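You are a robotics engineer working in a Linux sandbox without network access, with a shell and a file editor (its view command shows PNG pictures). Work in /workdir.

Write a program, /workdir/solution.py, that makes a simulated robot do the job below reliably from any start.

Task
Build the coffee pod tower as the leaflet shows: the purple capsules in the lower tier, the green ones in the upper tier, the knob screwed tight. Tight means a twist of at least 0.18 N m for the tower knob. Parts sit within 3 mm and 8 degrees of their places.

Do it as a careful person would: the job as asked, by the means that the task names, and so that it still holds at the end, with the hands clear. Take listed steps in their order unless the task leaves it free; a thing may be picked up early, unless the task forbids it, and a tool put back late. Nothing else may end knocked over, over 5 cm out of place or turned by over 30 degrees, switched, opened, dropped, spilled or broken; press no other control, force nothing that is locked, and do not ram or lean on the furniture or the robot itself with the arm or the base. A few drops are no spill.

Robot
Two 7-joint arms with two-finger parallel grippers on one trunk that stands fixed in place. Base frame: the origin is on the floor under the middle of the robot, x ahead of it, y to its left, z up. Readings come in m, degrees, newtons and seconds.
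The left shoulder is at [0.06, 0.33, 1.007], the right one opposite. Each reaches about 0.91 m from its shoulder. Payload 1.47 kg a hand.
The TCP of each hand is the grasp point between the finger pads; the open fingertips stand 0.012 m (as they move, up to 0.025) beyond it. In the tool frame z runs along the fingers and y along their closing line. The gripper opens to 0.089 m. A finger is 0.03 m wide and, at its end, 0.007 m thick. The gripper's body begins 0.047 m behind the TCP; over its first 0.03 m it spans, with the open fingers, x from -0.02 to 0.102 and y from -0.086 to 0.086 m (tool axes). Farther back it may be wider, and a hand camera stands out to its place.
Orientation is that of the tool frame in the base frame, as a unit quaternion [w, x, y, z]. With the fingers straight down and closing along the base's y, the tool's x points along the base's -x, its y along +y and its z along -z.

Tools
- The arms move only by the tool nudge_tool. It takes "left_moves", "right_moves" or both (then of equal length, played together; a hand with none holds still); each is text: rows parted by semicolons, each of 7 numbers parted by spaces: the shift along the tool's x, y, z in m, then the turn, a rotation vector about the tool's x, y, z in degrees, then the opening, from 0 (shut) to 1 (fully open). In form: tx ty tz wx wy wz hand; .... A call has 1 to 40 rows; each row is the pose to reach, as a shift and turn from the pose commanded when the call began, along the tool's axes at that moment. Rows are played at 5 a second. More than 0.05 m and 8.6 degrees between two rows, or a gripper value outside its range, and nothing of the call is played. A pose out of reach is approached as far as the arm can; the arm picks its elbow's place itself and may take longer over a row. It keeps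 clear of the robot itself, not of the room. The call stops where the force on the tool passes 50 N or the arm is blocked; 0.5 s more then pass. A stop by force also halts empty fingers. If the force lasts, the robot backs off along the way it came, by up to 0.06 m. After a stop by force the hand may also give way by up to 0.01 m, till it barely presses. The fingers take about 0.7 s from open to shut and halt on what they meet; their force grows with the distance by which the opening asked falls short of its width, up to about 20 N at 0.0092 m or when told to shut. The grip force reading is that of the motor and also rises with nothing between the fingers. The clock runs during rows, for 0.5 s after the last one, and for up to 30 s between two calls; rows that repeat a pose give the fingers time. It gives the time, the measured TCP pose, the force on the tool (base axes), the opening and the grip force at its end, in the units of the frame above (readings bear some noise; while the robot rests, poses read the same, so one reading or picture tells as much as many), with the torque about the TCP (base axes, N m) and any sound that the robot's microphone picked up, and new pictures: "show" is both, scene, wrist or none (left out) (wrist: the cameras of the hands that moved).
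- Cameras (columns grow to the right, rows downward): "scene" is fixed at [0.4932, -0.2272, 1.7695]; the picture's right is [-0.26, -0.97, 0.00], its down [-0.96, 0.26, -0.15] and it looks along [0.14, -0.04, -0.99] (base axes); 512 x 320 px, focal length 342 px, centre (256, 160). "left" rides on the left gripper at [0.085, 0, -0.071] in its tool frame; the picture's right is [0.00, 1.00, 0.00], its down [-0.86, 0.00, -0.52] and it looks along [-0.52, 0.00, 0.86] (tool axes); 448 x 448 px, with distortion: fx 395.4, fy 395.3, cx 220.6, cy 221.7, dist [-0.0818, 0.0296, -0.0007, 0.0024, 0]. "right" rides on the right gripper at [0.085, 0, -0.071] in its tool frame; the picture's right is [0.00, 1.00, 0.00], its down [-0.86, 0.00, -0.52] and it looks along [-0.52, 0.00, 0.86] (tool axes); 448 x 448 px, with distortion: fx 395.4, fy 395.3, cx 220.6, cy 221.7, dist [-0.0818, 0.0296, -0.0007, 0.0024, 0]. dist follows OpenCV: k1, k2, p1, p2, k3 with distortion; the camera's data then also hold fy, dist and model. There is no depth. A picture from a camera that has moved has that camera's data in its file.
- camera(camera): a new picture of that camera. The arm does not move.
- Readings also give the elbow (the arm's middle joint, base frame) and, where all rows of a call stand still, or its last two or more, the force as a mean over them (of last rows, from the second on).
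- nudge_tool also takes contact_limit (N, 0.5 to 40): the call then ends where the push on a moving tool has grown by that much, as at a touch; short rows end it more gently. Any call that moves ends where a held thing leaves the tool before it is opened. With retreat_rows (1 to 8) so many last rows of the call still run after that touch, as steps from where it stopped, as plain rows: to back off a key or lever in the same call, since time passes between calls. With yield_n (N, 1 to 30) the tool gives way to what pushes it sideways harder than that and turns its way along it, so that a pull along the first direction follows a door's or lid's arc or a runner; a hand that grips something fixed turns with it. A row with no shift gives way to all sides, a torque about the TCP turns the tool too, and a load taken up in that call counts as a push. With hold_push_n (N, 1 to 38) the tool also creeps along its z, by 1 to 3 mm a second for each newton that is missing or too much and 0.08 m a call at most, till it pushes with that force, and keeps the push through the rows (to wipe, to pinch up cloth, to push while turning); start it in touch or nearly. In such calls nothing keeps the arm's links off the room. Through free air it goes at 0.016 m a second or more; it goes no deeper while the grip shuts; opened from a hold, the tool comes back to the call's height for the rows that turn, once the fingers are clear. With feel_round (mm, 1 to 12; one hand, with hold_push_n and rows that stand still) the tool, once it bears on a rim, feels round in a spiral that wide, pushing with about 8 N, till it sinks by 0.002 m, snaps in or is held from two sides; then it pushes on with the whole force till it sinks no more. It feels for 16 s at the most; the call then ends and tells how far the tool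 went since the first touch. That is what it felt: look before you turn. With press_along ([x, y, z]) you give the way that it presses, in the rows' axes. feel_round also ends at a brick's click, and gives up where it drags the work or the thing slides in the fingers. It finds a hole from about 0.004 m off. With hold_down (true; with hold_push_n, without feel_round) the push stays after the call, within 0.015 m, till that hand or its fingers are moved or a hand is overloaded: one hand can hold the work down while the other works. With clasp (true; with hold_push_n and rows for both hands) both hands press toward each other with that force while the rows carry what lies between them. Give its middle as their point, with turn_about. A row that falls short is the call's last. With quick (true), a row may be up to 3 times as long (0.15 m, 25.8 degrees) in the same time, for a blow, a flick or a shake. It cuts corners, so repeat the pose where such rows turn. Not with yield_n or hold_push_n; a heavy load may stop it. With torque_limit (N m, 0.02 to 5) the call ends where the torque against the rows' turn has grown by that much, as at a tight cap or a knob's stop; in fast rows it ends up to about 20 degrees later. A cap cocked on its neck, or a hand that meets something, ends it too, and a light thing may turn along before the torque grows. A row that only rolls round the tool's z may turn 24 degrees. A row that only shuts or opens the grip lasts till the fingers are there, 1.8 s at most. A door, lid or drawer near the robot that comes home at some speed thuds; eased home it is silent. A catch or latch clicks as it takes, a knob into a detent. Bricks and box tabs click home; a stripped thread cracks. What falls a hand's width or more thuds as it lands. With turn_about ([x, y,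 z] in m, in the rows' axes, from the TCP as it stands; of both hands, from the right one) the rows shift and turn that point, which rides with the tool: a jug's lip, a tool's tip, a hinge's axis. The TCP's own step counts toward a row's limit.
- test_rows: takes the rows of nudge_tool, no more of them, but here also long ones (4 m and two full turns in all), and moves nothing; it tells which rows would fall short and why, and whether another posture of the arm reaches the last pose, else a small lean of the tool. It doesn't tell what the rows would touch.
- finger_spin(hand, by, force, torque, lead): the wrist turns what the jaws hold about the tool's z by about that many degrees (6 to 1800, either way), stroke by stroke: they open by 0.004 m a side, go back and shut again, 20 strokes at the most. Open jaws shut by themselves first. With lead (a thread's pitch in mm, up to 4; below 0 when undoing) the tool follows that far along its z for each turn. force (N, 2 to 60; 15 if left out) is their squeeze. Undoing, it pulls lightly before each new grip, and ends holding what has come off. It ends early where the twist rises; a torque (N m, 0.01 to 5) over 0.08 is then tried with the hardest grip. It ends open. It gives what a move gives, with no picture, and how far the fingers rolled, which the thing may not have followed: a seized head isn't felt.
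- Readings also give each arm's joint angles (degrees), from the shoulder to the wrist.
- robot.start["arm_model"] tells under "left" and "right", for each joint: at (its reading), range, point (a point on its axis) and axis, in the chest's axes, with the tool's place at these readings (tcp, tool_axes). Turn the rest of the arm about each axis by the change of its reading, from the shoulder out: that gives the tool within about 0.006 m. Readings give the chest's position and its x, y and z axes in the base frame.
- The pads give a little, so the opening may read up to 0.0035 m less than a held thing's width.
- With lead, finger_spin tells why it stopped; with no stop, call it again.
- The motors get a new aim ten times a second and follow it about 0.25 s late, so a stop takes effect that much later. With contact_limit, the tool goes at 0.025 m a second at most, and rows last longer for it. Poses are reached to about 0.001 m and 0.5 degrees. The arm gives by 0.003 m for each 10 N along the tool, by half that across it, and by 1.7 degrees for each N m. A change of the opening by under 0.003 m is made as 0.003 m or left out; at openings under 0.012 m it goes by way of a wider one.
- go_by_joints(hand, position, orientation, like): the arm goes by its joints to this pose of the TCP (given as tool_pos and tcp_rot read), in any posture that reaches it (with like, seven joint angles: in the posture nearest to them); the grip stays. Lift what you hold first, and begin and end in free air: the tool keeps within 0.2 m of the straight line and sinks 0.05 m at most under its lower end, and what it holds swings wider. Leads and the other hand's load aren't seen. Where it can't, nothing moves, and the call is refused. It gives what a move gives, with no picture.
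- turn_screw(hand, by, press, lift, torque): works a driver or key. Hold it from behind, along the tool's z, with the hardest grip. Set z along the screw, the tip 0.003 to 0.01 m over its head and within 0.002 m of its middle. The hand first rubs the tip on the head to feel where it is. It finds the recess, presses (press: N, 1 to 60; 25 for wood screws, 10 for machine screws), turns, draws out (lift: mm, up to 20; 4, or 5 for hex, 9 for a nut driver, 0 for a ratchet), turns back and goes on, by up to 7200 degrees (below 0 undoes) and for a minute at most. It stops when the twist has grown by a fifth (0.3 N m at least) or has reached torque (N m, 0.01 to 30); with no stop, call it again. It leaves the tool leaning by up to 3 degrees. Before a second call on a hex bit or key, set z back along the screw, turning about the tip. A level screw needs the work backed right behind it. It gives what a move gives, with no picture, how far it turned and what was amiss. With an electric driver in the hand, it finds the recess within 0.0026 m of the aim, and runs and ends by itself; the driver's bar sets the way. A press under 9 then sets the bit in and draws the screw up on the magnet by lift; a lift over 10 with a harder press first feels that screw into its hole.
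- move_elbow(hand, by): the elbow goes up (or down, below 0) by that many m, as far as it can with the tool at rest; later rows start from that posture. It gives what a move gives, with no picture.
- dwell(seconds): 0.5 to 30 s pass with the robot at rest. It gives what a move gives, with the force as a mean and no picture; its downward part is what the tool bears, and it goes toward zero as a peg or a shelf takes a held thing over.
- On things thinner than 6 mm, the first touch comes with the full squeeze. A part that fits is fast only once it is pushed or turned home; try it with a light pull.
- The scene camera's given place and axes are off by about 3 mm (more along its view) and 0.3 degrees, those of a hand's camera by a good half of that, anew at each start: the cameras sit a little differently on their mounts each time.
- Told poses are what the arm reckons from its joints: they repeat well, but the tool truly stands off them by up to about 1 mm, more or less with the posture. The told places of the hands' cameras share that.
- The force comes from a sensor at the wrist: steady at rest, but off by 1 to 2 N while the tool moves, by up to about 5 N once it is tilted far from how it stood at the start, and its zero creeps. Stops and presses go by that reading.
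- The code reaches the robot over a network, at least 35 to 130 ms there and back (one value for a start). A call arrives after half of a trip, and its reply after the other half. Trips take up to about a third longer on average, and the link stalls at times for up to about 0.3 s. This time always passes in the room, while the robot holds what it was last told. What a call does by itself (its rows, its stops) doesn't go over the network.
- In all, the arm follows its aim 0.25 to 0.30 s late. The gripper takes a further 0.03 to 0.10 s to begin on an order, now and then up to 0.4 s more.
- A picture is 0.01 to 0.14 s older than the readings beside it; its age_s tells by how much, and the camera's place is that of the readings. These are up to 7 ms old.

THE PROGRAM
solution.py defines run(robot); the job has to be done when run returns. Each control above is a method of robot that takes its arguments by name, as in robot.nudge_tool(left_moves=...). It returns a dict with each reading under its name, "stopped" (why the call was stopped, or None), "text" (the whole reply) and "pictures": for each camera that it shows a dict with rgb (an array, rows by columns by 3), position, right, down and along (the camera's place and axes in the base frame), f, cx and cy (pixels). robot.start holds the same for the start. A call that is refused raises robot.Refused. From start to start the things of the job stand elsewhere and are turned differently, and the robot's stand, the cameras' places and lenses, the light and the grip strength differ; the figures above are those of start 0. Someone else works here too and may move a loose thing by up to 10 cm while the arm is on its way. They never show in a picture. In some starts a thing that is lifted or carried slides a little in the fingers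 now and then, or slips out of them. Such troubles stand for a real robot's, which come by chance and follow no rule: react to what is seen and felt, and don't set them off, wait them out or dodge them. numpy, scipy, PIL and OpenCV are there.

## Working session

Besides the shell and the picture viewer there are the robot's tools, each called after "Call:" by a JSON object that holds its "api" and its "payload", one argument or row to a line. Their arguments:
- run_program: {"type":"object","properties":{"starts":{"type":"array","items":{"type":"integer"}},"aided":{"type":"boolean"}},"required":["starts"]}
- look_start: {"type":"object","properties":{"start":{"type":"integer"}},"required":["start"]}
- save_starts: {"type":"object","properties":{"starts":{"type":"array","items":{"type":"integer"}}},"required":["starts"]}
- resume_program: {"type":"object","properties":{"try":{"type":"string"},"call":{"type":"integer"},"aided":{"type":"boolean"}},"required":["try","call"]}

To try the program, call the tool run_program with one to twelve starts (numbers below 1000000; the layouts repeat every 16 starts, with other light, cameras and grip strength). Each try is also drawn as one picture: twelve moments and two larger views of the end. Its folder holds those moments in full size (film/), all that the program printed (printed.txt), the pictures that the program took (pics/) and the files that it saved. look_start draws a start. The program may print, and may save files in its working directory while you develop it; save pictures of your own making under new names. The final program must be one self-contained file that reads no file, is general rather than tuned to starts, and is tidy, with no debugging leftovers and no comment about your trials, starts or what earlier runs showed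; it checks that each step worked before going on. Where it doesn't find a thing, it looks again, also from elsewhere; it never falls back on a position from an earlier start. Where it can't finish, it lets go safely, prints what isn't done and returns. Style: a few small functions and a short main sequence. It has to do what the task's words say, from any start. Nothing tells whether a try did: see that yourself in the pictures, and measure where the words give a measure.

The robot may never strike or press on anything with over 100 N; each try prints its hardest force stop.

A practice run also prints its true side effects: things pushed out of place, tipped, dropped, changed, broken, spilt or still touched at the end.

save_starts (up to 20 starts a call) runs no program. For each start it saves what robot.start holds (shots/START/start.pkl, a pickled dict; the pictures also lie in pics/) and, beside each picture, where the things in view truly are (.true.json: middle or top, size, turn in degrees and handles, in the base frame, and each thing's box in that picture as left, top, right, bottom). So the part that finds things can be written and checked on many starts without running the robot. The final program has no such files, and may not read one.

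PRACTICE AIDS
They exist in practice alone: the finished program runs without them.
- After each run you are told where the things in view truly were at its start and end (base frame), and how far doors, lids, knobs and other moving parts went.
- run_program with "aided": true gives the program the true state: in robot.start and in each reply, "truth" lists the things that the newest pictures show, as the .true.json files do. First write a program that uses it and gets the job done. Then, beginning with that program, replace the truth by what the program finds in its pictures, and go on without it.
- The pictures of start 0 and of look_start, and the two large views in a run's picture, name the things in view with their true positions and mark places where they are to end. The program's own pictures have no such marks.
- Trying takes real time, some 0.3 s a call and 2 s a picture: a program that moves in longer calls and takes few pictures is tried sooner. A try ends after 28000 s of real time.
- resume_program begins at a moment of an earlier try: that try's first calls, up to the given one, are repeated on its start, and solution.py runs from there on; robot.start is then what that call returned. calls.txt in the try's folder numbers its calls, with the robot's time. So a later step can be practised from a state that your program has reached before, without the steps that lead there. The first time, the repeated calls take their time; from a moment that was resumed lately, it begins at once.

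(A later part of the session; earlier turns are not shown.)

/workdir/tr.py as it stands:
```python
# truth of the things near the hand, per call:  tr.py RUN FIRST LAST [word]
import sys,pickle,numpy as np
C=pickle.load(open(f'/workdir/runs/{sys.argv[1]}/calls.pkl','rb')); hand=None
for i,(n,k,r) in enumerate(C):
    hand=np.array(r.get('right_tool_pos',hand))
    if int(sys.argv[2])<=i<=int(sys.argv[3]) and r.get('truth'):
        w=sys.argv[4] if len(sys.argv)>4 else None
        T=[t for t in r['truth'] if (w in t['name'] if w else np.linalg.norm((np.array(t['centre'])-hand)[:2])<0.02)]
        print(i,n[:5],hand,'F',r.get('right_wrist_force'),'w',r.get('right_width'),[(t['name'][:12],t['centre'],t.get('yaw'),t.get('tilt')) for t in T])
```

Call:
{"api": "run_program", "payload": {
  "starts": [9,11,12,13,21,24,31,35],
  "aided": true
}}

```text
start 9: the program ran to its end; ended at 601 s after 319 calls; force stops 0; side effects: none; picture: runs/026_start9/film.png
truly, at the start (base frame, m): pod tower base middle [0.644, -0.183, 0.799], turned -90.0 degrees; pod tier middle [0.68, -0.017, 0.755], turned 44.0 degrees; purple coffee capsule middle [0.434, -0.038, 0.762], turned -73.0 degrees; purple coffee capsule middle [0.469, -0.34, 0.762], turned -136.0 degrees; purple coffee capsule middle [0.62, -0.306, 0.762], turned -96.0 degrees; purple coffee capsule middle [0.793, -0.182, 0.762], turned -1.0 degrees; pod tier middle [0.736, -0.367, 0.755], turned -102.0 degrees; green coffee capsule middle [0.428, -0.256, 0.762], turned -95.0 degrees; green coffee capsule middle [0.524, 0.069, 0.762], turned 28.0 degrees; green coffee capsule middle [0.589, -0.39, 0.762], turned 160.0 degrees; green coffee capsule middle [0.51, -0.189, 0.762], turned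 -13.0 degrees; spacer sleeve middle [0.411, 0.037, 0.756], turned 173.0 degrees; tower knob middle [0.506, -0.119, 0.755], turned -103.0 degrees; label middle [0.61, 0.165, 0.815], turned -90.0 degrees; label feeder middle [0.646, 0.165, 0.777], turned -90.0 degrees
truly, at the end (base frame, m): pod tower base middle [0.644, -0.183, 0.798], turned -90.0 degrees; pod tier middle [0.644, -0.183, 0.769], turned 1.0 degrees; purple coffee capsule middle [0.682, -0.219, 0.779], turned -14.0 degrees; purple coffee capsule middle [0.68, -0.146, 0.779], turned -94.0 degrees; purple coffee capsule middle [0.606, -0.147, 0.779], turned -22.0 degrees; pod tier middle [0.644, -0.183, 0.831], turned -87.0 degrees; green coffee capsule middle [0.682, -0.217, 0.841], turned -96.0 degrees; green coffee capsule middle [0.678, -0.144, 0.841], turned -12.0 degrees; green coffee capsule middle [0.605, -0.148, 0.841], turned -73.0 degrees; spacer sleeve middle [0.644, -0.183, 0.8], turned 180.0 degrees; tower knob middle [0.644, -0.183, 0.867], turned -123.0 degrees; label middle [0.61, 0.165, 0.815], turned -90.0 degrees
truly, parts that move: mailer right outer wall turns from 90 (shut) to 0 (open) degrees: 0 at the start, 0 to 0 on the way, 0 at the end; mailer right wall top turns from 90 (shut) to 0 (open) degrees: 0 at the start, 0 to 0 on the way, 0 at the end; mailer right front ear turns from 90 (shut) to 0 (open) degrees: -0 at the start, -0 to -0 on the way, -0 at the end; mailer right inner wall turns from 90 (shut) to 0 (open) degrees: 0 at the start, 0 to 0 on the way, 0 at the end; mailer right lid wing turns from 90 (shut) to 0 (open) degrees: 0 at the start, 0 to 0 on the way, 0 at the end
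The tower is built and its knob is tight.

start 11: the program ran to its end; ended at 607 s after 331 calls; force stops 0; side effects: none; picture: runs/026_start11/film.png
truly, at the start (base frame, m): pod tower base middle [0.622, -0.209, 0.799], turned -122.0 degrees; pod tier middle [0.636, -0.036, 0.755], turned -167.0 degrees; purple coffee capsule middle [0.424, -0.062, 0.762], turned 179.0 degrees; purple coffee capsule middle [0.783, -0.266, 0.762], turned -166.0 degrees; purple coffee capsule middle [0.508, -0.038, 0.762], turned -57.0 degrees; purple coffee capsule middle [0.411, -0.151, 0.762], turned 101.0 degrees; pod tier middle [0.731, -0.387, 0.755], turned -83.0 degrees; green coffee capsule middle [0.487, -0.163, 0.762], turned -163.0 degrees; green coffee capsule middle [0.759, -0.088, 0.762], turned -132.0 degrees; green coffee capsule middle [0.614, -0.351, 0.762], turned -84.0 degrees; green coffee capsule middle [0.455, 0.057, 0.762], turned 164.0 degrees; spacer sleeve middle [0.508, -0.365, 0.756], turned 79.0 degrees; tower knob middle [0.444, -0.322, 0.755], turned 154.0 degrees; label middle [0.611, 0.165, 0.815], turned -90.0 degrees; label feeder middle [0.646, 0.165, 0.777], turned -90.0 degrees; mailer right inner wall middle [0.553, 0.282, 0.741], turned to 0.0 degrees (shut 90.0, open 0.0)
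truly, at the end (base frame, m): pod tower base middle [0.622, -0.208, 0.798], turned -124.0 degrees; pod tier middle [0.622, -0.208, 0.769], turned 146.0 degrees; purple coffee capsule middle [0.633, -0.259, 0.779], turned -136.0 degrees; purple coffee capsule middle [0.612, -0.157, 0.779], turned -95.0 degrees; purple coffee capsule middle [0.571, -0.219, 0.779], turned 172.0 degrees; pod tier middle [0.622, -0.208, 0.831], turned -123.0 degrees; green coffee capsule middle [0.673, -0.197, 0.841], turned -132.0 degrees; green coffee capsule middle [0.572, -0.219, 0.841], turned -129.0 degrees; green coffee capsule middle [0.633, -0.26, 0.841], turned 158.0 degrees; mailer right inner wall middle [0.553, 0.282, 0.741], turned to 0.0 degrees (shut 90.0, open 0.0); label middle [0.611, 0.165, 0.815], turned -90.0 degrees
truly, parts that move: mailer right inner wall turns from 90 (shut) to 0 (open) degrees: 0 at the start, 0 to 0 on the way, 0 at the end; mailer right outer wall turns from 90 (shut) to 0 (open) degrees: 0 at the start, 0 to 0 on the way, 0 at the end; mailer right wall top turns from 90 (shut) to 0 (open) degrees: 0 at the start, 0 to 0 on the way, 0 at the end; mailer right front ear turns from 90 (shut) to 0 (open) degrees: -0 at the start, -0 to -0 on the way, -0 at the end
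The tower is built and its knob is tight.

start 12: the program ran to its end; ended at 742 s after 408 calls; force stops 0; side effects: none; picture: runs/026_start12/film.png
truly, at the start (base frame, m): pod tower base middle [0.566, -0.246, 0.799], turned -88.0 degrees; pod tier middle [0.704, -0.071, 0.755], turned -11.0 degrees; purple coffee capsule middle [0.532, -0.017, 0.762], turned 4.0 degrees; purple coffee capsule middle [0.45, -0.146, 0.762], turned 59.0 degrees; purple coffee capsule middle [0.347, -0.255, 0.762], turned -84.0 degrees; purple coffee capsule middle [0.543, -0.365, 0.762], turned 71.0 degrees; pod tier middle [0.696, -0.384, 0.755], turned -89.0 degrees; green coffee capsule middle [0.451, -0.371, 0.762], turned -26.0 degrees; green coffee capsule middle [0.744, -0.203, 0.762], turned 132.0 degrees; green coffee capsule middle [0.527, -0.468, 0.762], turned 178.0 degrees; green coffee capsule middle [0.4, 0.064, 0.762], turned 19.0 degrees; spacer sleeve middle [0.372, -0.127, 0.756], turned 135.0 degrees; tower knob middle [0.398, -0.447, 0.755], turned 35.0 degrees; label middle [0.561, 0.115, 0.815], turned -90.0 degrees; label feeder middle [0.596, 0.115, 0.777], turned -90.0 degrees; mailer right inner wall middle [0.503, 0.232, 0.741], turned to 0.0 degrees (shut 90.0, open 0.0)
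truly, at the end (base frame, m): pod tower base middle [0.566, -0.245, 0.798], turned -85.0 degrees; pod tier middle [0.566, -0.245, 0.831], turned 5.0 degrees; purple coffee capsule middle [0.605, -0.279, 0.779], turned -68.0 degrees; purple coffee capsule middle [0.526, -0.211, 0.779], turned 31.0 degrees; purple coffee capsule middle [0.533, -0.284, 0.779], turned -88.0 degrees; pod tier middle [0.566, -0.245, 0.769], turned -85.0 degrees; green coffee capsule middle [0.526, -0.212, 0.841], turned -21.0 degrees; green coffee capsule middle [0.532, -0.285, 0.841], turned 75.0 degrees; green coffee capsule middle [0.605, -0.279, 0.841], turned 106.0 degrees; green coffee capsule middle [0.599, -0.205, 0.841], turned 39.0 degrees; spacer sleeve middle [0.566, -0.245, 0.8], turned 95.0 degrees; tower knob middle [0.566, -0.245, 0.867], turned -152.0 degrees; mailer front wall middle [0.402, 0.445, 0.741], turned to 0.0 degrees (shut 90.0, open 0.0); mailer right front ear middle [0.403, 0.315, 0.741], turned to -0.0 degrees (shut 90.0, open 0.0); mailer middle [0.503, 0.445, 0.741], turned -90.0 degrees; mailer right outer wall middle [0.503, 0.307, 0.741], turned to 0.0 degrees (shut 90.0, open 0.0)
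truly, parts that move: mailer right inner wall turns from 90 (shut) to 0 (open) degrees: 0 at the start, 0 to 0 on the way, 0 at the end; mailer front wall turns from 90 (shut) to 0 (open) degrees: 0 at the start, 0 to 0 on the way, 0 at the end; mailer right outer wall turns from 90 (shut) to 0 (open) degrees: 0 at the start, 0 to 0 on the way, 0 at the end; mailer right front ear turns from 90 (shut) to 0 (open) degrees: -0 at the start, -0 to -0 on the way, -0 at the end
Held up: the purple capsule is no longer where it was.
The tower is built and its knob is tight.

start 13: the program ran to its end; ended at 724 s after 394 calls; force stops 0; side effects: none; picture: runs/026_start13/film.png
truly, at the start (base frame, m): pod tower base middle [0.608, -0.148, 0.799], turned -94.0 degrees; pod tier middle [0.649, 0.007, 0.755], turned -1.0 degrees; purple coffee capsule middle [0.39, -0.147, 0.762], turned 67.0 degrees; purple coffee capsule middle [0.494, -0.165, 0.762], turned 69.0 degrees; purple coffee capsule middle [0.478, -0.086, 0.762], turned -5.0 degrees; purple coffee capsule middle [0.368, -0.384, 0.762], turned -146.0 degrees; pod tier middle [0.682, -0.349, 0.755], turned 48.0 degrees; green coffee capsule middle [0.479, -0.291, 0.762], turned -92.0 degrees; green coffee capsule middle [0.465, 0.076, 0.762], turned 99.0 degrees; green coffee capsule middle [0.518, -0.41, 0.762], turned -106.0 degrees; green coffee capsule middle [0.721, -0.142, 0.762], turned 84.0 degrees; spacer sleeve middle [0.547, 0.035, 0.756], turned -33.0 degrees; tower knob middle [0.474, -0.006, 0.755], turned -93.0 degrees; label middle [0.56, 0.165, 0.815], turned -90.0 degrees; label feeder middle [0.596, 0.165, 0.777], turned -90.0 degrees; mailer right inner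 wall middle [0.503, 0.282, 0.741], turned to 0.0 degrees (shut 90.0, open 0.0)
truly, at the end (base frame, m): pod tower base middle [0.608, -0.151, 0.798], turned -96.0 degrees; pod tier middle [0.608, -0.151, 0.769], turned -6.0 degrees; purple coffee capsule middle [0.569, -0.184, 0.779], turned 64.0 degrees; purple coffee capsule middle [0.648, -0.119, 0.779], turned 17.0 degrees; purple coffee capsule middle [0.576, -0.111, 0.779], turned -87.0 degrees; purple coffee capsule middle [0.642, -0.192, 0.779], turned 134.0 degrees; pod tier middle [0.608, -0.151, 0.831], turned 84.0 degrees; green coffee capsule middle [0.567, -0.184, 0.841], turned -50.0 degrees; green coffee capsule middle [0.641, -0.192, 0.841], turned 26.0 degrees; green coffee capsule middle [0.648, -0.119, 0.841], turned -139.0 degrees; green coffee capsule middle [0.575, -0.111, 0.841], turned 67.0 degrees; spacer sleeve middle [0.608, -0.151, 0.8], turned -1.0 degrees; tower knob middle [0.608, -0.151, 0.867], turned -138.0 degrees; mailer right front ear middle [0.403, 0.365, 0.741], turned to -0.0 degrees (shut 90.0, open 0.0); mailer front wall middle [0.402, 0.495, 0.741], turned to 0.0 degrees (shut 90.0, open 0.0); mailer right outer wall middle [0.503, 0.357, 0.741], turned to 0.0 degrees (shut 90.0, open 0.0)
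truly, parts that move: mailer right inner wall turns from 90 (shut) to 0 (open) degrees: 0 at the start, 0 to 0 on the way, 0 at the end; mailer right front ear turns from 90 (shut) to 0 (open) degrees: -0 at the start, -0 to -0 on the way, -0 at the end; mailer right outer wall turns from 90 (shut) to 0 (open) degrees: 0 at the start, 0 to 0 on the way, 0 at the end; mailer right wall top turns from 90 (shut) to 0 (open) degrees: 0 at the start, 0 to 0 on the way, 0 at the end; mailer front wall turns from 90 (shut) to 0 (open) degrees: 0 at the start, 0 to 0 on the way, 0 at the end
Held up: stopped in row 5 (right hand): the held thing left the tool; the commanded pose is now the measured one.
The tower is built and its knob is tight.

start 21: the program ran to its end; ended at 737 s after 386 calls; force stops 0; side effects: none; picture: runs/026_start21/film.png
truly, at the start (base frame, m): pod tower base middle [0.542, -0.203, 0.799], turned -103.0 degrees; pod tier middle [0.593, -0.007, 0.755], turned -117.0 degrees; purple coffee capsule middle [0.351, 0.033, 0.762], turned -90.0 degrees; purple coffee capsule middle [0.4, -0.38, 0.762], turned 99.0 degrees; purple coffee capsule middle [0.35, -0.093, 0.762], turned 87.0 degrees; purple coffee capsule middle [0.321, -0.405, 0.762], turned 96.0 degrees; pod tier middle [0.601, -0.379, 0.755], turned 104.0 degrees; green coffee capsule middle [0.433, -0.056, 0.762], turned 18.0 degrees; green coffee capsule middle [0.368, 0.133, 0.762], turned 73.0 degrees; green coffee capsule middle [0.374, -0.257, 0.762], turned 90.0 degrees; green coffee capsule middle [0.379, -0.178, 0.762], turned 117.0 degrees; spacer sleeve middle [0.319, -0.244, 0.756], turned -113.0 degrees; tower knob middle [0.654, -0.197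, 0.755], turned 144.0 degrees; label middle [0.51, 0.165, 0.815], turned -90.0 degrees; label feeder middle [0.546, 0.165, 0.777], turned -90.0 degrees; mailer right inner wall middle [0.453, 0.282, 0.741], turned to 0.0 degrees (shut 90.0, open 0.0)
truly, at the end (base frame, m): pod tower base middle [0.54, -0.206, 0.798], turned -97.0 degrees; pod tier middle [0.54, -0.206, 0.831], turned -98.0 degrees; purple coffee capsule middle [0.572, -0.248, 0.779], turned -82.0 degrees; purple coffee capsule middle [0.507, -0.164, 0.779], turned -165.0 degrees; purple coffee capsule middle [0.581, -0.173, 0.779], turned 83.0 degrees; purple coffee capsule middle [0.499, -0.237, 0.779], turned -68.0 degrees; pod tier middle [0.54, -0.206, 0.769], turned 82.0 degrees; green coffee capsule middle [0.571, -0.248, 0.841], turned -31.0 degrees; green coffee capsule middle [0.581, -0.174, 0.841], turned 76.0 degrees; green coffee capsule middle [0.498, -0.236, 0.841], turned 90.0 degrees; green coffee capsule middle [0.509, -0.164, 0.841], turned 141.0 degrees; tower knob middle [0.54, -0.206, 0.867], turned -114.0 degrees; mailer right front ear middle [0.353, 0.365, 0.741], turned to -0.0 degrees (shut 90.0, open 0.0); mailer right outer wall middle [0.453, 0.357, 0.741], turned to 0.0 degrees (shut 90.0, open 0.0); mailer middle [0.453, 0.495, 0.741], turned -90.0 degrees; mailer right wall top middle [0.453, 0.319, 0.741], turned to 0.0 degrees (shut 90.0, open 0.0)
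truly, parts that move: mailer right inner wall turns from 90 (shut) to 0 (open) degrees: 0 at the start, 0 to 0 on the way, 0 at the end; mailer right outer wall turns from 90 (shut) to 0 (open) degrees: 0 at the start, 0 to 0 on the way, 0 at the end; mailer right wall top turns from 90 (shut) to 0 (open) degrees: 0 at the start, 0 to 0 on the way, 0 at the end; mailer right front ear turns from 90 (shut) to 0 (open) degrees: -0 at the start, -0 to -0 on the way, -0 at the end
The tower is built and its knob is tight.

start 24: the program ran to its end; ended at 819 s after 469 calls; force stops 0; side effects: none; picture: runs/026_start24/film.png
truly, at the start (base frame, m): pod tower base middle [0.615, -0.2, 0.799], turned 110.0 degrees; pod tier middle [0.612, -0.019, 0.755], turned -2.0 degrees; purple coffee capsule middle [0.419, 0.109, 0.762], turned 139.0 degrees; purple coffee capsule middle [0.323, -0.263, 0.762], turned -8.0 degrees; purple coffee capsule middle [0.445, -0.046, 0.762], turned 103.0 degrees; purple coffee capsule middle [0.476, -0.316, 0.762], turned -92.0 degrees; pod tier middle [0.646, -0.364, 0.755], turned 81.0 degrees; green coffee capsule middle [0.504, -0.42, 0.762], turned -138.0 degrees; green coffee capsule middle [0.319, -0.096, 0.762], turned -41.0 degrees; green coffee capsule middle [0.4, -0.363, 0.762], turned -100.0 degrees; green coffee capsule middle [0.321, -0.36, 0.762], turned 144.0 degrees; spacer sleeve middle [0.476, -0.147, 0.756], turned 91.0 degrees; tower knob middle [0.405, -0.182, 0.755], turned 90.0 degrees; label middle [0.51, 0.165, 0.815], turned -90.0 degrees
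truly, at the end (base frame, m): pod tower base middle [0.53, -0.207, 0.798], turned 109.0 degrees; pod tier middle [0.53, -0.207, 0.831], turned 19.0 degrees; purple coffee capsule middle [0.552, -0.16, 0.779], turned 162.0 degrees; purple coffee capsule middle [0.578, -0.23, 0.779], turned -2.0 degrees; purple coffee capsule middle [0.508, -0.254, 0.779], turned 151.0 degrees; purple coffee capsule middle [0.482, -0.185, 0.779], turned -130.0 degrees; pod tier middle [0.53, -0.207, 0.769], turned 110.0 degrees; green coffee capsule middle [0.482, -0.186, 0.841], turned 156.0 degrees; green coffee capsule middle [0.507, -0.254, 0.841], turned 7.0 degrees; green coffee capsule middle [0.551, -0.16, 0.841], turned -72.0 degrees; green coffee capsule middle [0.577, -0.23, 0.841], turned 134.0 degrees; spacer sleeve middle [0.53, -0.207, 0.8], turned 21.0 degrees; tower knob middle [0.53, -0.207, 0.867], turned -118.0 degrees; mailer right outer wall middle [0.453, 0.357, 0.741], turned to 0.0 degrees (shut 90.0, open 0.0); mailer right wall top middle [0.453, 0.319, 0.741], turned to 0.0 degrees (shut 90.0, open 0.0); mailer right inner wall middle [0.453, 0.282, 0.741], turned to 0.0 degrees (shut 90.0, open 0.0)
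truly, parts that move: mailer right outer wall turns from 90 (shut) to 0 (open) degrees: 0 at the start, 0 to 0 on the way, 0 at the end; mailer right wall top turns from 90 (shut) to 0 (open) degrees: 0 at the start, 0 to 0 on the way, 0 at the end; mailer right inner wall turns from 90 (shut) to 0 (open) degrees: 0 at the start, 0 to 0 on the way, 0 at the end; mailer right front ear turns from 90 (shut) to 0 (open) degrees: -0 at the start, -0 to -0 on the way, -0 at the end; mailer front wall turns from 90 (shut) to 0 (open) degrees: 0 at the start, 0 to 0 on the way, 0 at the end
Held up: the base is not where it was seen.
Held up: stopped in row 4 (right hand): the held thing left the tool; the commanded pose is now the measured one.
The tower is built and its knob is tight.

start 31: the program ran to its end; ended at 630 s after 334 calls; force stops 0; side effects: none; picture: runs/026_start31/film.png
truly, at the start (base frame, m): pod tower base middle [0.686, -0.176, 0.799], turned 76.0 degrees; pod tier middle [0.682, 0.022, 0.755], turned -87.0 degrees; purple coffee capsule middle [0.487, -0.006, 0.762], turned -90.0 degrees; purple coffee capsule middle [0.397, -0.245, 0.762], turned -112.0 degrees; purple coffee capsule middle [0.411, -0.168, 0.762], turned -178.0 degrees; purple coffee capsule middle [0.449, -0.091, 0.762], turned -12.0 degrees; pod tier middle [0.741, -0.33, 0.755], turned 8.0 degrees; green coffee capsule middle [0.43, -0.387, 0.762], turned -69.0 degrees; green coffee capsule middle [0.473, 0.062, 0.762], turned 92.0 degrees; green coffee capsule middle [0.608, -0.354, 0.762], turned 122.0 degrees; green coffee capsule middle [0.54, -0.216, 0.762], turned -80.0 degrees; spacer sleeve middle [0.573, -0.059, 0.756], turned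 154.0 degrees; tower knob middle [0.523, -0.145, 0.755], turned -105.0 degrees; label middle [0.61, 0.165, 0.815], turned -90.0 degrees; label feeder middle [0.646, 0.165, 0.777], turned -90.0 degrees; mailer right inner wall middle [0.553, 0.282, 0.741], turned to 0.0 degrees (shut 90.0, open 0.0)
truly, at the end (base frame, m): pod tower base middle [0.686, -0.177, 0.798], turned 71.0 degrees; pod tier middle [0.686, -0.177, 0.831], turned -109.0 degrees; purple coffee capsule middle [0.638, -0.198, 0.779], turned -131.0 degrees; purple coffee capsule middle [0.733, -0.156, 0.779], turned 171.0 degrees; purple coffee capsule middle [0.707, -0.224, 0.779], turned -148.0 degrees; purple coffee capsule middle [0.664, -0.129, 0.779], turned 0.0 degrees; pod tier middle [0.686, -0.177, 0.769], turned 69.0 degrees; green coffee capsule middle [0.709, -0.224, 0.841], turned -59.0 degrees; green coffee capsule middle [0.639, -0.2, 0.841], turned 114.0 degrees; green coffee capsule middle [0.663, -0.131, 0.841], turned 88.0 degrees; green coffee capsule middle [0.733, -0.154, 0.841], turned -94.0 degrees; spacer sleeve middle [0.686, -0.177, 0.8], turned 159.0 degrees; tower knob middle [0.686, -0.177, 0.867], turned -144.0 degrees; mailer right front ear middle [0.453, 0.365, 0.741], turned to -0.0 degrees (shut 90.0, open 0.0); mailer front wall middle [0.452, 0.495, 0.741], turned to 0.0 degrees (shut 90.0, open 0.0); mailer right outer wall middle [0.553, 0.357, 0.741], turned to 0.0 degrees (shut 90.0, open 0.0)
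truly, parts that move: mailer right inner wall turns from 90 (shut) to 0 (open) degrees: 0 at the start, 0 to 0 on the way, 0 at the end; mailer right front ear turns from 90 (shut) to 0 (open) degrees: -0 at the start, -0 to -0 on the way, -0 at the end; mailer front wall turns from 90 (shut) to 0 (open) degrees: 0 at the start, 0 to 0 on the way, 0 at the end; mailer right outer wall turns from 90 (shut) to 0 (open) degrees: 0 at the start, 0 to 0 on the way, 0 at the end
The tower is built and its knob is tight.

start 35: the program ran to its end; ended at 609 s after 337 calls; force stops 0; side effects: none; picture: runs/026_start35/film.png
truly, at the start (base frame, m): pod tower base middle [0.705, -0.192, 0.799], turned -87.0 degrees; pod tier middle [0.712, -0.027, 0.755], turned -95.0 degrees; purple coffee capsule middle [0.514, 0.077, 0.762], turned -22.0 degrees; purple coffee capsule middle [0.439, -0.123, 0.762], turned -26.0 degrees; purple coffee capsule middle [0.566, -0.094, 0.762], turned 64.0 degrees; purple coffee capsule middle [0.4, -0.316, 0.762], turned -40.0 degrees; pod tier middle [0.69, -0.373, 0.755], turned -91.0 degrees; green coffee capsule middle [0.432, -0.43, 0.762], turned 40.0 degrees; green coffee capsule middle [0.416, 0.055, 0.762], turned -56.0 degrees; green coffee capsule middle [0.544, -0.181, 0.762], turned -154.0 degrees; green coffee capsule middle [0.44, -0.031, 0.762], turned -64.0 degrees; spacer sleeve middle [0.537, -0.421, 0.756], turned 73.0 degrees; tower knob middle [0.486, -0.344, 0.755], turned 37.0 degrees; label middle [0.61, 0.165, 0.815], turned -90.0 degrees
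truly, at the end (base frame, m): pod tower base middle [0.705, -0.192, 0.798], turned -87.0 degrees; pod tier middle [0.705, -0.192, 0.769], turned -87.0 degrees; purple coffee capsule middle [0.67, -0.232, 0.779], turned 41.0 degrees; purple coffee capsule middle [0.666, -0.157, 0.779], turned -44.0 degrees; purple coffee capsule middle [0.739, -0.154, 0.779], turned 53.0 degrees; pod tier middle [0.705, -0.192, 0.831], turned -86.0 degrees; green coffee capsule middle [0.671, -0.231, 0.841], turned 29.0 degrees; green coffee capsule middle [0.744, -0.227, 0.841], turned -19.0 degrees; green coffee capsule middle [0.739, -0.153, 0.841], turned -161.0 degrees; green coffee capsule middle [0.665, -0.158, 0.841], turned -132.0 degrees; tower knob middle [0.705, -0.192, 0.867], turned 54.0 degrees; mailer right front ear middle [0.453, 0.365, 0.741], turned to -0.0 degrees (shut 90.0, open 0.0); mailer front wall middle [0.452, 0.495, 0.741], turned to 0.0 degrees (shut 90.0, open 0.0); mailer right outer wall middle [0.553, 0.357, 0.741], turned to 0.0 degrees (shut 90.0, open 0.0); mailer middle [0.553, 0.495, 0.741], turned -90.0 degrees; mailer right wall top middle [0.553, 0.319, 0.741], turned to 0.0 degrees (shut 90.0, open 0.0)
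truly, parts that move: mailer right front ear turns from 90 (shut) to 0 (open) degrees: -0 at the start, -0 to -0 on the way, -0 at the end; mailer front wall turns from 90 (shut) to 0 (open) degrees: 0 at the start, 0 to 0 on the way, 0 at the end; mailer right outer wall turns from 90 (shut) to 0 (open) degrees: 0 at the start, 0 to 0 on the way, 0 at the end; mailer right inner wall turns from 90 (shut) to 0 (open) degrees: 0 at the start, 0 to 0 on the way, 0 at the end; mailer right wall top turns from 90 (shut) to 0 (open) degrees: 0 at the start, 0 to 0 on the way, 0 at the end
The tower is built and its knob is tight.
```

```bash
cd /workdir && python3 lg.py '026_start24' | cut -c1-240; python3 lg.py '026_*' | grep "==\|turned\|pulled\|kno .* d\|!\|scr\|review 12" | cut -c1-200
```

```text
== 026_start24
  base [ 0.6166 -0.1989  0.74  ] 49.178475505036374 0.2952679116173683 mount [-0.3559 -1.4318  0.2883] [np.float64(0.04), np.float64(0.07), np.float64 #34 !the base is not where it was seen
  base [ 0.5297 -0.2088  0.74  ] 20.777287820237373 0.7690519995449098 mount [ 0.021  -0.9915  0.0517] [np.float64(0.77), np.float64(0.82), np.float64 T(0.2,-0.1,-0 0.80)
  review 1 [-0.386  -0.2727 -0.3774] 0.12
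  stock -0.462 [('lea', 748, -233, 1, 0.73), ('lab', 510, 164, 1, 0.55), ('tie', 647, -364, 1, 0.67), ('tie', 613, -20, 1, 0.65), ('pur', 419, 108, 1,
#94 tie L(-2,-1 0.63) g10/40 H(0.4,0.5,0.1 r-0,0 0.75) T(-0.6,-1.4,0 0.96) p41/40 d88.5 d0.6 T(0.6,0.1,0 0.79) V(0.1,0.0,-0 0.76)
#113 pur L(-1,-0 0.90) g39/0 H(0.7,0.5,-0.0 r-0,0 0.84) T(0.3,1.0,0 0.76) p1/0 d0.7 T(-0.4,0.5,-0 0.76) V(-0.0,0.1,-1 0.89)
#129 pur L(-1,-1 0.86) g30/0 H(-1.1,-0.2,0.1 r0,1 0.83) T(0.4,-0.1,0 0.75) p80/0 d1.0 T(0.1,-0.4,0 0.65) V(1.0,0.5,0 0.90)
#148 pur L(-1,-0 0.79) g6/-20 H(0.1,0.3,1.0 r0,-1 0.83) T(-0.4,0.2,-0 0.73) p12/-20 d0.6 T(0.1,-0.1,-0 0.69) V(0.3,-0.5,1 0.90)
#165 pur L(-1,0 0.87) g36/0 H(-0.2,-0.3,0.9 r0,1 0.83) T(0.3,-0.3,-0 0.74) p60/0 d1.1 T(0.5,-0.6,-0 0.71) V(0.0,-0.2,1 0.89)
#181 spa L(0,-0 0.86) g100/0 #189 !stopped in row 4 (right hand): the held thing left the tool; th T(-0.1,0.9,0 0.66)
  review 2 [-0.2585  0.2013  0.792 ] 0.89
  review 3 [1.0914 0.9012 0.8882] 0.91
  review 4 [0.1555 0.0089 0.9686] 0.91
  review 5 [ 0.2483 -0.4392  0.9296] 0.92
  review 6 [-0.1432  0.      2.7093] 0.47
  stock -0.462 [('lea', 749, -230, 1, 0.69), ('lab', 510, 164, 1, 0.67), ('tie', 613, -19, 1, 0.61), ('gre', 319, -96, 1, 0.71), ('gre', 322, -359, 1,
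#236 spa L(0,-0 0.84) g123/0 H(1.1,0.1,-0.6 r2,-0 0.84) T(0.0,-0.5,0 0.70) p61/-2 d58.5 d38.1 d-0.8 T(0.1,-0.3,0 0.69) V(-0.6,0.2,1 0.79)
#254 tie L(-1,-1 0.76) g87/0 H(0.0,-0.2,-0.2 r1,2 0.72) T(-0.3,0.3,-0 0.60) p108/-1 d1.1 T(0.1,0.6,0 0.68) V(-0.0,0.0,-0 0.63)
#271 gre L(-1,-1 0.86) g13/-10 H(-0.5,0.3,1.2 r0,-1 0.85) T(-0.2,-0.3,-0 0.59) p41/-10 d0.2 T(-1.2,-0.6,-0 0.60) V(0.0,0.0,-0 0.85)
#287 gre L(-0,-1 0.85) g65/-20 H(-0.1,0.3,0.5 r0,-1 0.78) T(0.2,0.2,0 0.74) p1/-20 d-0.2 T(0.6,0.9,1 0.68) V(0.2,-0.2,-1 0.77)
#301 gre L(-0,-0 0.84) g32/-10 H(0.1,-0.1,0.9 r-0,-2 0.85) T(-0.3,-0.0,0 0.61) p82/-10 d-0.2 T(0.6,-0.5,0 0.69) V(-0.2,0.5,1 0.87)
#319 gre L(-1,-1 0.80) g-12/-20 H(0.2,0.9,0.2 r-0,2 0.84) T(-0.2,-0.1,-0 0.63) p-20/-20 d-0.2 T(-0.2,0.6,0 0.66) V(0.0,-0.1,0 0.80)
#336 kno L(0,34 0.73) L(-1,-0 0.67) g-90/-35 H(0.2,0.3,1.3 r-0,-1 0.78) p-79/55 L(1,-1 0.78) g-88/0 H(-1.6,0.5,1.4 r0,1 0.86) T(0.5,0.6,-0 0.61) p74/0 d1.0
  turned [  0.5292  -0.2077   0.9031 -81.4013   0.099 ] -0.20000000000000007
  pulled [  0.5293  -0.2076   0.9031 -81.4015   0.0122] -2.5 T(-0.6,-0.4,1 0.63) V(0.0,-0.0,-0 0.84)
#395 scr T(0.2,1.3,-1 0.61)
  review 8 [-0.5944 -0.3835  0.9127] 0.88
  review 9 [ 0.4882 -0.2352  0.698 ] 0.87
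  review 10 [0.1454 0.8467 0.8198] 0.89
  review 11 [-0.2257 -0.046   1.0156] 0.89
  review 12 [ 0.2211  0.3426 -7.0358] 0.80
real time 1346.229873418808
== 026_start11
#219 kno L(-2,-2 0.75) g-25/-30 H(1.4,0.2,2.1 r0,-1 0.78) p-38/60 L(-0,-0 0.77) g-20/0 H(-0.5,0.1,0.9 r0,-0 0.86) T(0.2,0.1,0 0.63) p72/0 d0.2
  turned [  0.6221  -0.2082   0.903  -84.3251  -0.5547] 2.3
  pulled [  0.6222  -0.2082   0.9031 -84.3248  -0.6396] -4.699999999999999 T(0.1,0.0,-0 0.66) V(0.2,-0.4,1 0.82)
#265 scr T(-0.4,0.1,-2 0.62)
  review 12 [-0.0228  0.1084 -7.3689] 0.80
== 026_start12
#88 pur L(-5,3 0.17) #91 !the purple capsule is no longer where it was T(-0.3,-0.0,-0 0.74)
#264 kno L(13,-12 0.61) L(1,1 0.75) g-145/40 p-113/40 L(3,-2 0.74) g-113/-30 H(0.5,0.5,1.5 r-0,-1 0.78) p-78/60 L(0,1 0.82) g-84/0 H(-1.2,0.5,1.8 r-0,1 0.86) T(0.3,1.0,0 0.60) p69/0 d1.5
  turned [  0.5657  -0.2451   0.9022 -86.9221  -0.3152] 2.2
  pulled [  0.5659  -0.245    0.9023 -86.7594  -0.2406] -2.4 T(-0.7,-0.3,0 0.59) V(0.3,-0.7,-0 0.80)
#337 scr T(-0.3,0.3,2 0.51)
  review 12 [ 0.7905  0.0994 -7.2101] 0.78
== 026_start13
#33 tie L(-0,-1 0.74) g109/40 #41 !stopped in row 5 (right hand): the held thing left the tool; th
#280 kno L(-5,-1 0.65) L(0,0 0.67) g86/-30 H(1.5,0.7,2.0 r1,-1 0.78) p-79/59 L(-0,-1 0.78) g-76/0 H(-0.7,0.4,2.1 r1,-0 0.83) T(-0.3,0.2,-0 0.60) p78/-1 d5.1
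  turned [  0.6086  -0.1508   0.9064 -77.6595   0.4115] 2.7
  pulled [  0.6085  -0.1508   0.9064 -77.6597   0.3222] -2.3 T(0.4,-2.2,-2 0.63) V(0.5,-0.1,0 0.83)
#328 scr T(0.1,-0.3,-1 0.60)
  review 12 [ 0.1526  0.4512 -7.0107] 0.79
== 026_start21
#262 kno L(1,-4 0.79) L(-0,0 0.77) g4/-30 H(0.5,0.6,1.6 r0,2 0.75) p-41/60 L(1,0 0.80) g-35/0 H(-0.6,-0.1,1.7 r-0,-1 0.85) T(-0.1,0.3,-0 0.60) p74/0 d0.4
  turned [  0.5415  -0.2037   0.9018 -81.8867  -0.0292] 0.4
  pulled [  0.5407  -0.2046   0.902  -81.7254  -0.1266] -6.3999999999999995 T(-1.5,-1.1,0 0.59) V(-0.1,0.2,1 0.79)
#314 scr T(-0.4,1.3,8 0.58)
  review 12 [ 0.1353 -0.196  -7.4488] 0.78
== 026_start24
  base [ 0.6166 -0.1989  0.74  ] 49.178475505036374 0.2952679116173683 mount [-0.3559 -1.4318  0.2883] [np.float64(0.04), np.float64(0.07), np.float64 #34 !the base is not where it was seen
#181 spa L(0,-0 0.86) g100/0 #189 !stopped in row 4 (right hand): the held thing left the tool; th T(-0.1,0.9,0 0.66)
#336 kno L(0,34 0.73) L(-1,-0 0.67) g-90/-35 H(0.2,0.3,1.3 r-0,-1 0.78) p-79/55 L(1,-1 0.78) g-88/0 H(-1.6,0.5,1.4 r0,1 0.86) T(0.5,0.6,-0 0.61) p74/0 d1.0
  turned [  0.5292  -0.2077   0.9031 -81.4013   0.099 ] -0.20000000000000007
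  pulled [  0.5293  -0.2076   0.9031 -81.4015   0.0122] -2.5 T(-0.6,-0.4,1 0.63) V(0.0,-0.0,-0 0.84)
#395 scr T(0.2,1.3,-1 0.61)
  review 12 [ 0.2211  0.3426 -7.0358] 0.80
== 026_start31
#225 kno L(1,-2 0.70) g75/-30 H(1.2,0.2,2.1 r0,1 0.76) p59/60 L(0,1 0.69) g54/0 H(-1.1,0.5,2.6 r1,1 0.84) T(-0.5,-0.6,0 0.58) p73/-1 d1.5
  turned [  0.6854  -0.1758   0.9011 -82.1346  -0.248 ] 2.2
  pulled [  0.6854  -0.1759   0.9011 -81.8861  -0.3349] -4.7 T(-0.8,0.4,-2 0.64) V(-0.0,-0.6,1 0.76)
#267 scr T(0.1,-0.7,-3 0.57)
  review 12 [-0.0134  0.2158 -6.8519] 0.75
== 026_start35
#216 kno L(-2,3 0.63) g35/0 p51/0 L(-3,3 0.64) L(0,0 0.64) g52/45 H(-3.2,0.8,0.9 r-4,1 0.85) p58/-41 L(-1,-1 0.77) g54/0 H(-1.4,0.4,1.2 r0,-0 0.84) T(0.1,0.2,-0 0.63) p72/0 d0.6
  turned [  0.7048  -0.1914   0.9027 -84.1619   0.1619] 3.8
  pulled [  0.7046  -0.1911   0.9028 -83.8382   0.0766] -4.5 T(0.1,0.4,-0 0.62) V(0.4,0.1,0 0.83)
#271 scr T(-0.2,-0.1,-0 0.57)
  review 12 [ 0.7842  0.649  -7.1094] 0.80
== 026_start9
#215 kno L(-0,-1 0.73) g76/-30 H(0.9,-0.4,1.0 r-0,-0 0.76) p60/60 L(-0,0 0.77) g56/0 H(-0.2,-0.3,1.0 r0,-1 0.83) T(0.1,-0.4,-0 0.62) p74/0 d0.1
  turned [  0.6441  -0.1843   0.9025 -82.1355   0.4739] 2.4
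  pulled [  0.6442  -0.1841   0.9025 -81.8877   0.6354] -5.2 T(0.4,0.3,0 0.59) V(0.2,-0.7,0 0.80)
#255 scr T(0.2,-0.2,-0 0.59)
  review 12 [-0.117  -0.2869 -7.2666] 0.78
```

```bash
cd /workdir && cat tw.py; python3 tr.py 026_start24 14 48 base | cut -c1-150 | awk 'NR<14'
```

```text
import sys,pickle,numpy as np,glob
def tr(r,name):
    for t in r.get('truth') or []:
        if t['name']==name: return t
def show(run,frm=None):
    C=pickle.load(open(f'/workdir/runs/{run}/calls.pkl','rb'))
    if frm is None:
        frm=[i for i,(n,k,r) in enumerate(C) if 'torque_limit' in k and r['stopped']]
        frm=frm[0]-4 if frm else 0
    print('==',run)
    for i,(n,k,r) in enumerate(C):
        if i<frm or 'right_tool_pos' not in r: continue
        b,kn=tr(r,'pod tower base'),tr(r,'tower knob')
        key='yaw'
        opt={a:(len(v.split(';')) if 'moves' in a else v) for a,v in k.items()}
        print(i,n[:6],*opt.values(),'z %.4f j7 %.0f F %s Tz %.2f w %.4f gf %.0f'%(r['right_tool_pos'][2],r['right_joint angles'][6],r.get('right_mean force',r['right_wrist_force']),r['right_ft_torque'][2],r['right_width'],r['right_gripper_force']),
              'base %.1f rel %.1f'%(b[key],(kn[key]-b[key])%360) if b and kn else '', (r['stopped'] or '')[:50])
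        if r['right_tool_pos'][2]>0.93 and i>frm+3: break
if __name__=='__main__':
    for run in sys.argv[1:]: show(run)
14 camer [ 0.6196 -0.1499  1.1002] F None w None [('pod tower ba', [0.615, -0.2, 0.799], 110.0, 0)]
15 move_ [ 0.6199 -0.15    1.0993] F [-0.9, 0.0, -0.5] w 0.0887 [('pod tower ba', [0.615, -0.2, 0.799], 110.0, 0)]
16 nudge [0.5792 0.0205 1.1003] F [-0.6, 0.1, -0.5] w 0.0887 [('pod tower ba', [0.615, -0.2, 0.799], 110.0, 0)]
17 camer [0.5792 0.0205 1.1003] F None w None [('pod tower ba', [0.615, -0.2, 0.799], 110.0, 0)]
18 nudge [0.4203 0.0191 1.0993] F [0.0, 0.3, -0.7] w 0.0887 [('pod tower ba', [0.615, -0.2, 0.799], 110.0, 0)]
19 camer [0.4203 0.0191 1.0993] F None w None [('pod tower ba', [0.615, -0.2, 0.799], 110.0, 0)]
20 nudge [ 0.4207 -0.1808  1.1004] F [-0.4, 0.2, -0.1] w 0.0887 [('pod tower ba', [0.615, -0.2, 0.799], 110.0, 0)]
21 camer [ 0.4207 -0.1808  1.1004] F None w None [('pod tower ba', [0.615, -0.2, 0.799], 110.0, 0)]
22 move_ [ 0.4207 -0.1803  1.1003] F [-0.9, 0.0, -0.3] w 0.0887 [('pod tower ba', [0.615, -0.2, 0.799], 110.0, 0)]
23 nudge [ 0.4762 -0.1825  1.0605] F [-0.1, -0.5, 0.0] w 0.0887 [('pod tower ba', [0.615, -0.2, 0.799], 110.0, 0)]
24 move_ [ 0.4763 -0.182   1.061 ] F [0.0, 0.4, -0.1] w 0.0887 [('pod tower ba', [0.615, -0.2, 0.799], 110.0, 0)]
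25 nudge [ 0.6177 -0.2     0.9394] F [0.2, 0.4, 0.3] w 0.0887 [('pod tower ba', [0.615, -0.2, 0.799], 110.0, 0)]
26 nudge [ 0.6163 -0.1984  0.8903] F [-0.2, -0.1, -0.1] w 0.0887 [('pod tower ba', [0.538, -0.208, 0.798], 110.0, 0)]
```

```bash
cd /workdir && python3 tr.py 026_start24 26 30 base | cut -c1-150; python3 tr.py 025_start9 166 170 green | sed 's/green coffee//g' | cut -c1-330; python3 tr.py 025_start11 72 76 purple | sed 's/purple coffe//g'| cut -c1-260;  python3 tr.py 026_start12 88 93 purple | sed 's/purple coffe//g'| cut -c1-260; python3 tr.py 026_start13 39 44 tier | cut -c1-200; python3 tr.py 026_start24 186 192 spacer | cut -c1-200; python3 tr.py 026_start24 330 345 knob | cut -c1-200 | sed -n '1p;8,16p'
```

```text
26 nudge [ 0.6163 -0.1984  0.8903] F [-0.2, -0.1, -0.1] w 0.0887 [('pod tower ba', [0.538, -0.208, 0.798], 110.0, 0)]
27 camer [ 0.6163 -0.1984  0.8903] F None w None [('pod tower ba', [0.529, -0.209, 0.799], 110.0, 0)]
28 nudge [ 0.6169 -0.1987  0.8909] F [0.2, 0.2, 0.0] w 0.0887 [('pod tower ba', [0.529, -0.209, 0.799], 110.0, 0)]
29 camer [ 0.6169 -0.1987  0.8909] F None w None [('pod tower ba', [0.529, -0.209, 0.799], 110.0, 0)]
30 nudge [ 0.6169 -0.1991  0.8892] F [0.0, -0.1, 0.1] w 0.0887 [('pod tower ba', [0.529, -0.209, 0.799], 110.0, 0)]
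166 camer [ 0.5912 -0.3891  0.8385] F None w None [('', [0.428, -0.256, 0.762], -95.0, 0), ('', [0.524, 0.069, 0.762], 28.0, 0), ('', [0.589, -0.39, 0.762], 160.0, 0), ('', [0.607, -0.148, 0.841], -74.0, 0)]
167 nudge [ 0.5905 -0.3878  0.8386] F [-0.3, -0.1, -0.2] w 0.0636 [('', [0.428, -0.256, 0.762], -95.0, 0), ('', [0.524, 0.069, 0.762], 28.0, 0), ('', [0.589, -0.39, 0.762], 160.0, 0), ('', [0.607, -0.148, 0.841], -74.0, 0)]
168 nudge [ 0.5902 -0.3881  0.7942] F [0.3, 0.0, -0.3] w 0.0636 [('', [0.428, -0.256, 0.762], -95.0, 0), ('', [0.524, 0.069, 0.762], 28.0, 0), ('', [0.575, -0.417, 0.762], 161.0, 0), ('', [0.607, -0.148, 0.841], -74.0, 0)]
169 nudge [ 0.5902 -0.3881  0.7942] F [0.2, 0.1, -0.4] w 0.0435 [('', [0.428, -0.256, 0.762], -95.0, 0), ('', [0.524, 0.069, 0.762], 28.0, 0), ('', [0.575, -0.417, 0.762], 161.0, 0), ('', [0.607, -0.148, 0.841], -74.0, 0)]
170 nudge [ 0.59   -0.3882  0.9401] F [0.0, 0.1, -0.4] w 0.0435 [('', [0.428, -0.256, 0.762], -95.0, 0), ('', [0.524, 0.069, 0.762], 28.0, 0), ('', [0.573, -0.417, 0.762], 161.0, 0), ('', [0.607, -0.148, 0.841], -74.0, 0)]
72 camer [ 0.67   -0.1966  0.9404] F None w None [('', [0.424, -0.062, 0.762], 179.0, 0), ('', [0.673, -0.195, 0.779], -168.0, 0), ('', [0.508, -0.038, 0.762], -57.0, 0), ('', [0.411, -0.151, 0.762], 101.0, 0)]
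73 nudge [ 0.5071 -0.0371  0.9397] F [-0.1, -0.1, -0.1] w 0.0632 [('', [0.424, -0.062, 0.762], 179.0, 0), ('', [0.673, -0.195, 0.779], -168.0, 0), ('', [0.508, -0.038, 0.762], -57.0, 0), ('', [0.411, -0.151, 0.762], 101.0, 0)]
74 nudge [ 0.5084 -0.0391  0.8391] F [-0.2, 0.1, 0.1] w 0.0632 [('', [0.424, -0.062, 0.762], 179.0, 0), ('', [0.673, -0.195, 0.779], -168.0, 0), ('', [0.574, -0.045, 0.762], -59.0, 0), ('', [0.411, -0.151, 0.762], 101.0, 0)]
75 camer [ 0.5084 -0.0391  0.8391] F None w None [('', [0.424, -0.062, 0.762], 179.0, 0), ('', [0.673, -0.195, 0.779], -168.0, 0), ('', [0.574, -0.045, 0.762], -59.0, 0), ('', [0.411, -0.151, 0.762], 101.0, 0)]
76 nudge [ 0.5085 -0.0393  0.9401] F [-0.2, 0.0, -0.2] w 0.0632 [('', [0.424, -0.062, 0.762], 179.0, 0), ('', [0.673, -0.195, 0.779], -168.0, 0), ('', [0.574, -0.045, 0.762], -59.0, 0), ('', [0.411, -0.151, 0.762], 101.0, 0)]
88 camer [ 0.5263 -0.2104  0.9397] F None w None [('', [0.532, -0.017, 0.762], 4.0, 0), ('', [0.528, -0.21, 0.779], 29.0, 0), ('', [0.347, -0.255, 0.762], -84.0, 0), ('', [0.602, -0.206, 0.779], 130.0, 0)]
89 nudge [ 0.3506 -0.2552  0.9403] F [0.1, 0.2, -0.3] w 0.0632 [('', [0.532, -0.017, 0.762], 4.0, 0), ('', [0.528, -0.21, 0.779], 29.0, 0), ('', [0.347, -0.255, 0.762], -84.0, 0), ('', [0.602, -0.206, 0.779], 130.0, 0)]
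90 nudge [ 0.3499 -0.2558  0.8432] F [0.0, 0.5, -0.2] w 0.0632 [('', [0.532, -0.017, 0.762], 4.0, 0), ('', [0.528, -0.21, 0.779], 29.0, 0), ('', [0.407, -0.26, 0.762], -88.0, 0), ('', [0.602, -0.206, 0.779], 130.0, 0)]
91 camer [ 0.3499 -0.2558  0.8432] F None w None [('', [0.532, -0.017, 0.762], 4.0, 0), ('', [0.528, -0.21, 0.779], 29.0, 0), ('', [0.411, -0.26, 0.762], -88.0, 0), ('', [0.602, -0.206, 0.779], 130.0, 0)]
92 nudge [ 0.3498 -0.2565  0.9397] F [0.5, 0.3, 0.0] w 0.0632 [('', [0.532, -0.017, 0.762], 4.0, 0), ('', [0.528, -0.21, 0.779], 29.0, 0), ('', [0.446, -0.262, 0.762], -88.0, 0), ('', [0.602, -0.206, 0.779], 130.0, 0)]
93 nudge [ 0.3998 -0.2596  1.08  ] F [0.1, 0.0, -0.2] w 0.0632 [('', [0.532, -0.017, 0.762], 4.0, 0), ('', [0.528, -0.21, 0.779], 29.0, 0), ('', [0.446, -0.262, 0.762], -88.0, 0), ('', [0.602, -0.206, 0.779], 130.0, 0)]
39 nudge [ 0.6531 -0.0034  0.7784] F [0.8, 0.4, -0.3] w 0.036 [('pod tier', [0.649, 0.007, 0.755], -1.0, 0), ('pod tier', [0.682, -0.349, 0.755], 48.0, 0)]
40 nudge [ 0.6528 -0.0031  0.7784] F [0.6, 0.2, -0.4] w 0.0219 [('pod tier', [0.649, 0.007, 0.755], -1.0, 0), ('pod tier', [0.682, -0.349, 0.755], 48.0, 0)]
41 nudge [ 0.6529 -0.0026  0.9352] F [0.6, 0.2, -0.2] w 0.01 [('pod tier', [0.653, 0.012, 0.755], 1.0, 0), ('pod tier', [0.682, -0.349, 0.755], 48.0, 0)]
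42 nudge [ 0.6529 -0.0028  0.9398] F [0.6, 0.2, -0.3] w 0.01 [('pod tier', [0.653, 0.012, 0.755], 1.0, 0), ('pod tier', [0.682, -0.349, 0.755], 48.0, 0)]
43 nudge [ 0.3997 -0.2597  1.0805] F [-0.2, 0.1, 0.0] w 0.01 [('pod tier', [0.653, 0.012, 0.755], 1.0, 0), ('pod tier', [0.682, -0.349, 0.755], 48.0, 0)]
44 nudge [ 0.4    -0.2597  1.0806] F [-0.1, 0.2, 0.1] w 0.01 [('pod tier', [0.653, 0.012, 0.755], 1.0, 0), ('pod tier', [0.682, -0.349, 0.755], 48.0, 0)]
186 nudge [ 0.4763 -0.1461  0.8371] F [0.2, 0.4, 0.7] w 0.0355 [('spacer sleev', [0.476, -0.147, 0.756], 91.0, 0)]
187 nudge [ 0.4767 -0.1468  0.7874] F [0.2, 0.2, 0.6] w 0.0355 [('spacer sleev', [0.476, -0.147, 0.756], 91.0, 0)]
188 nudge [ 0.4767 -0.1467  0.7876] F [0.2, 0.2, 0.7] w 0.0215 [('spacer sleev', [0.477, -0.146, 0.756], 90.0, 0)]
189 nudge [ 0.4768 -0.1468  0.9215] F [-0.1, 0.2, 0.3] w 0.0088 [('spacer sleev', [0.454, -0.149, 0.756], 84.0, 0)]
190 nudge [ 0.4767 -0.1471  0.9398] F [0.0, 0.0, 0.4] w 0.0088 [('spacer sleev', [0.454, -0.149, 0.756], 84.0, 0)]
191 nudge [ 0.4557 -0.2335  1.0581] F [0.3, 0.8, 0.3] w 0.0088 [('spacer sleev', [0.454, -0.149, 0.756], 84.0, 0)]
192 move_ [ 0.4557 -0.2337  1.0581] F [0.1, 0.2, 0.6] w 0.0088 [('spacer sleev', [0.454, -0.149, 0.756], 84.0, 0)]
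330 move_ [ 0.5821 -0.2313  0.9401] F [0.4, 0.4, 0.8] w 0.05 [('tower knob', [0.405, -0.182, 0.755], 90.0, 90)]
337 nudge [ 0.4557 -0.1917  0.9401] F [0.0, -0.1, 0.9] w 0.044 [('tower knob', [0.405, -0.182, 0.755], 90.0, 90)]
338 move_ [ 0.4552 -0.1917  0.9396] F [0.3, -0.1, 0.9] w 0.044 [('tower knob', [0.405, -0.182, 0.755], 90.0, 90)]
339 nudge [ 0.4061 -0.194   0.9403] F [0.0, 0.5, 0.7] w 0.044 [('tower knob', [0.405, -0.182, 0.755], 90.0, 90)]
340 move_ [ 0.406  -0.1946  0.9402] F [-0.1, 0.2, 0.6] w 0.044 [('tower knob', [0.405, -0.182, 0.755], 90.0, 90)]
341 nudge [ 0.4057 -0.1941  0.8398] F [0.0, 0.3, 0.8] w 0.044 [('tower knob', [0.405, -0.182, 0.755], 90.0, 90)]
342 camer [ 0.4057 -0.1941  0.8398] F None w None [('tower knob', [0.405, -0.182, 0.755], 90.0, 90)]
343 move_ [ 0.406  -0.1941  0.84  ] F [0.0, 0.3, 0.9] w 0.044 [('tower knob', [0.405, -0.182, 0.755], 90.0, 90)]
344 nudge [ 0.4156 -0.1999  0.94  ] F [-0.2, 0.5, 0.5] w 0.044 [('tower knob', [0.405, -0.182, 0.755], 90.0, 90)]
345 move_ [ 0.4156 -0.1998  0.9396] F [-0.1, 1.0, 0.7] w 0.044 [('tower knob', [0.405, -0.182, 0.755], 90.0, 90)]
```

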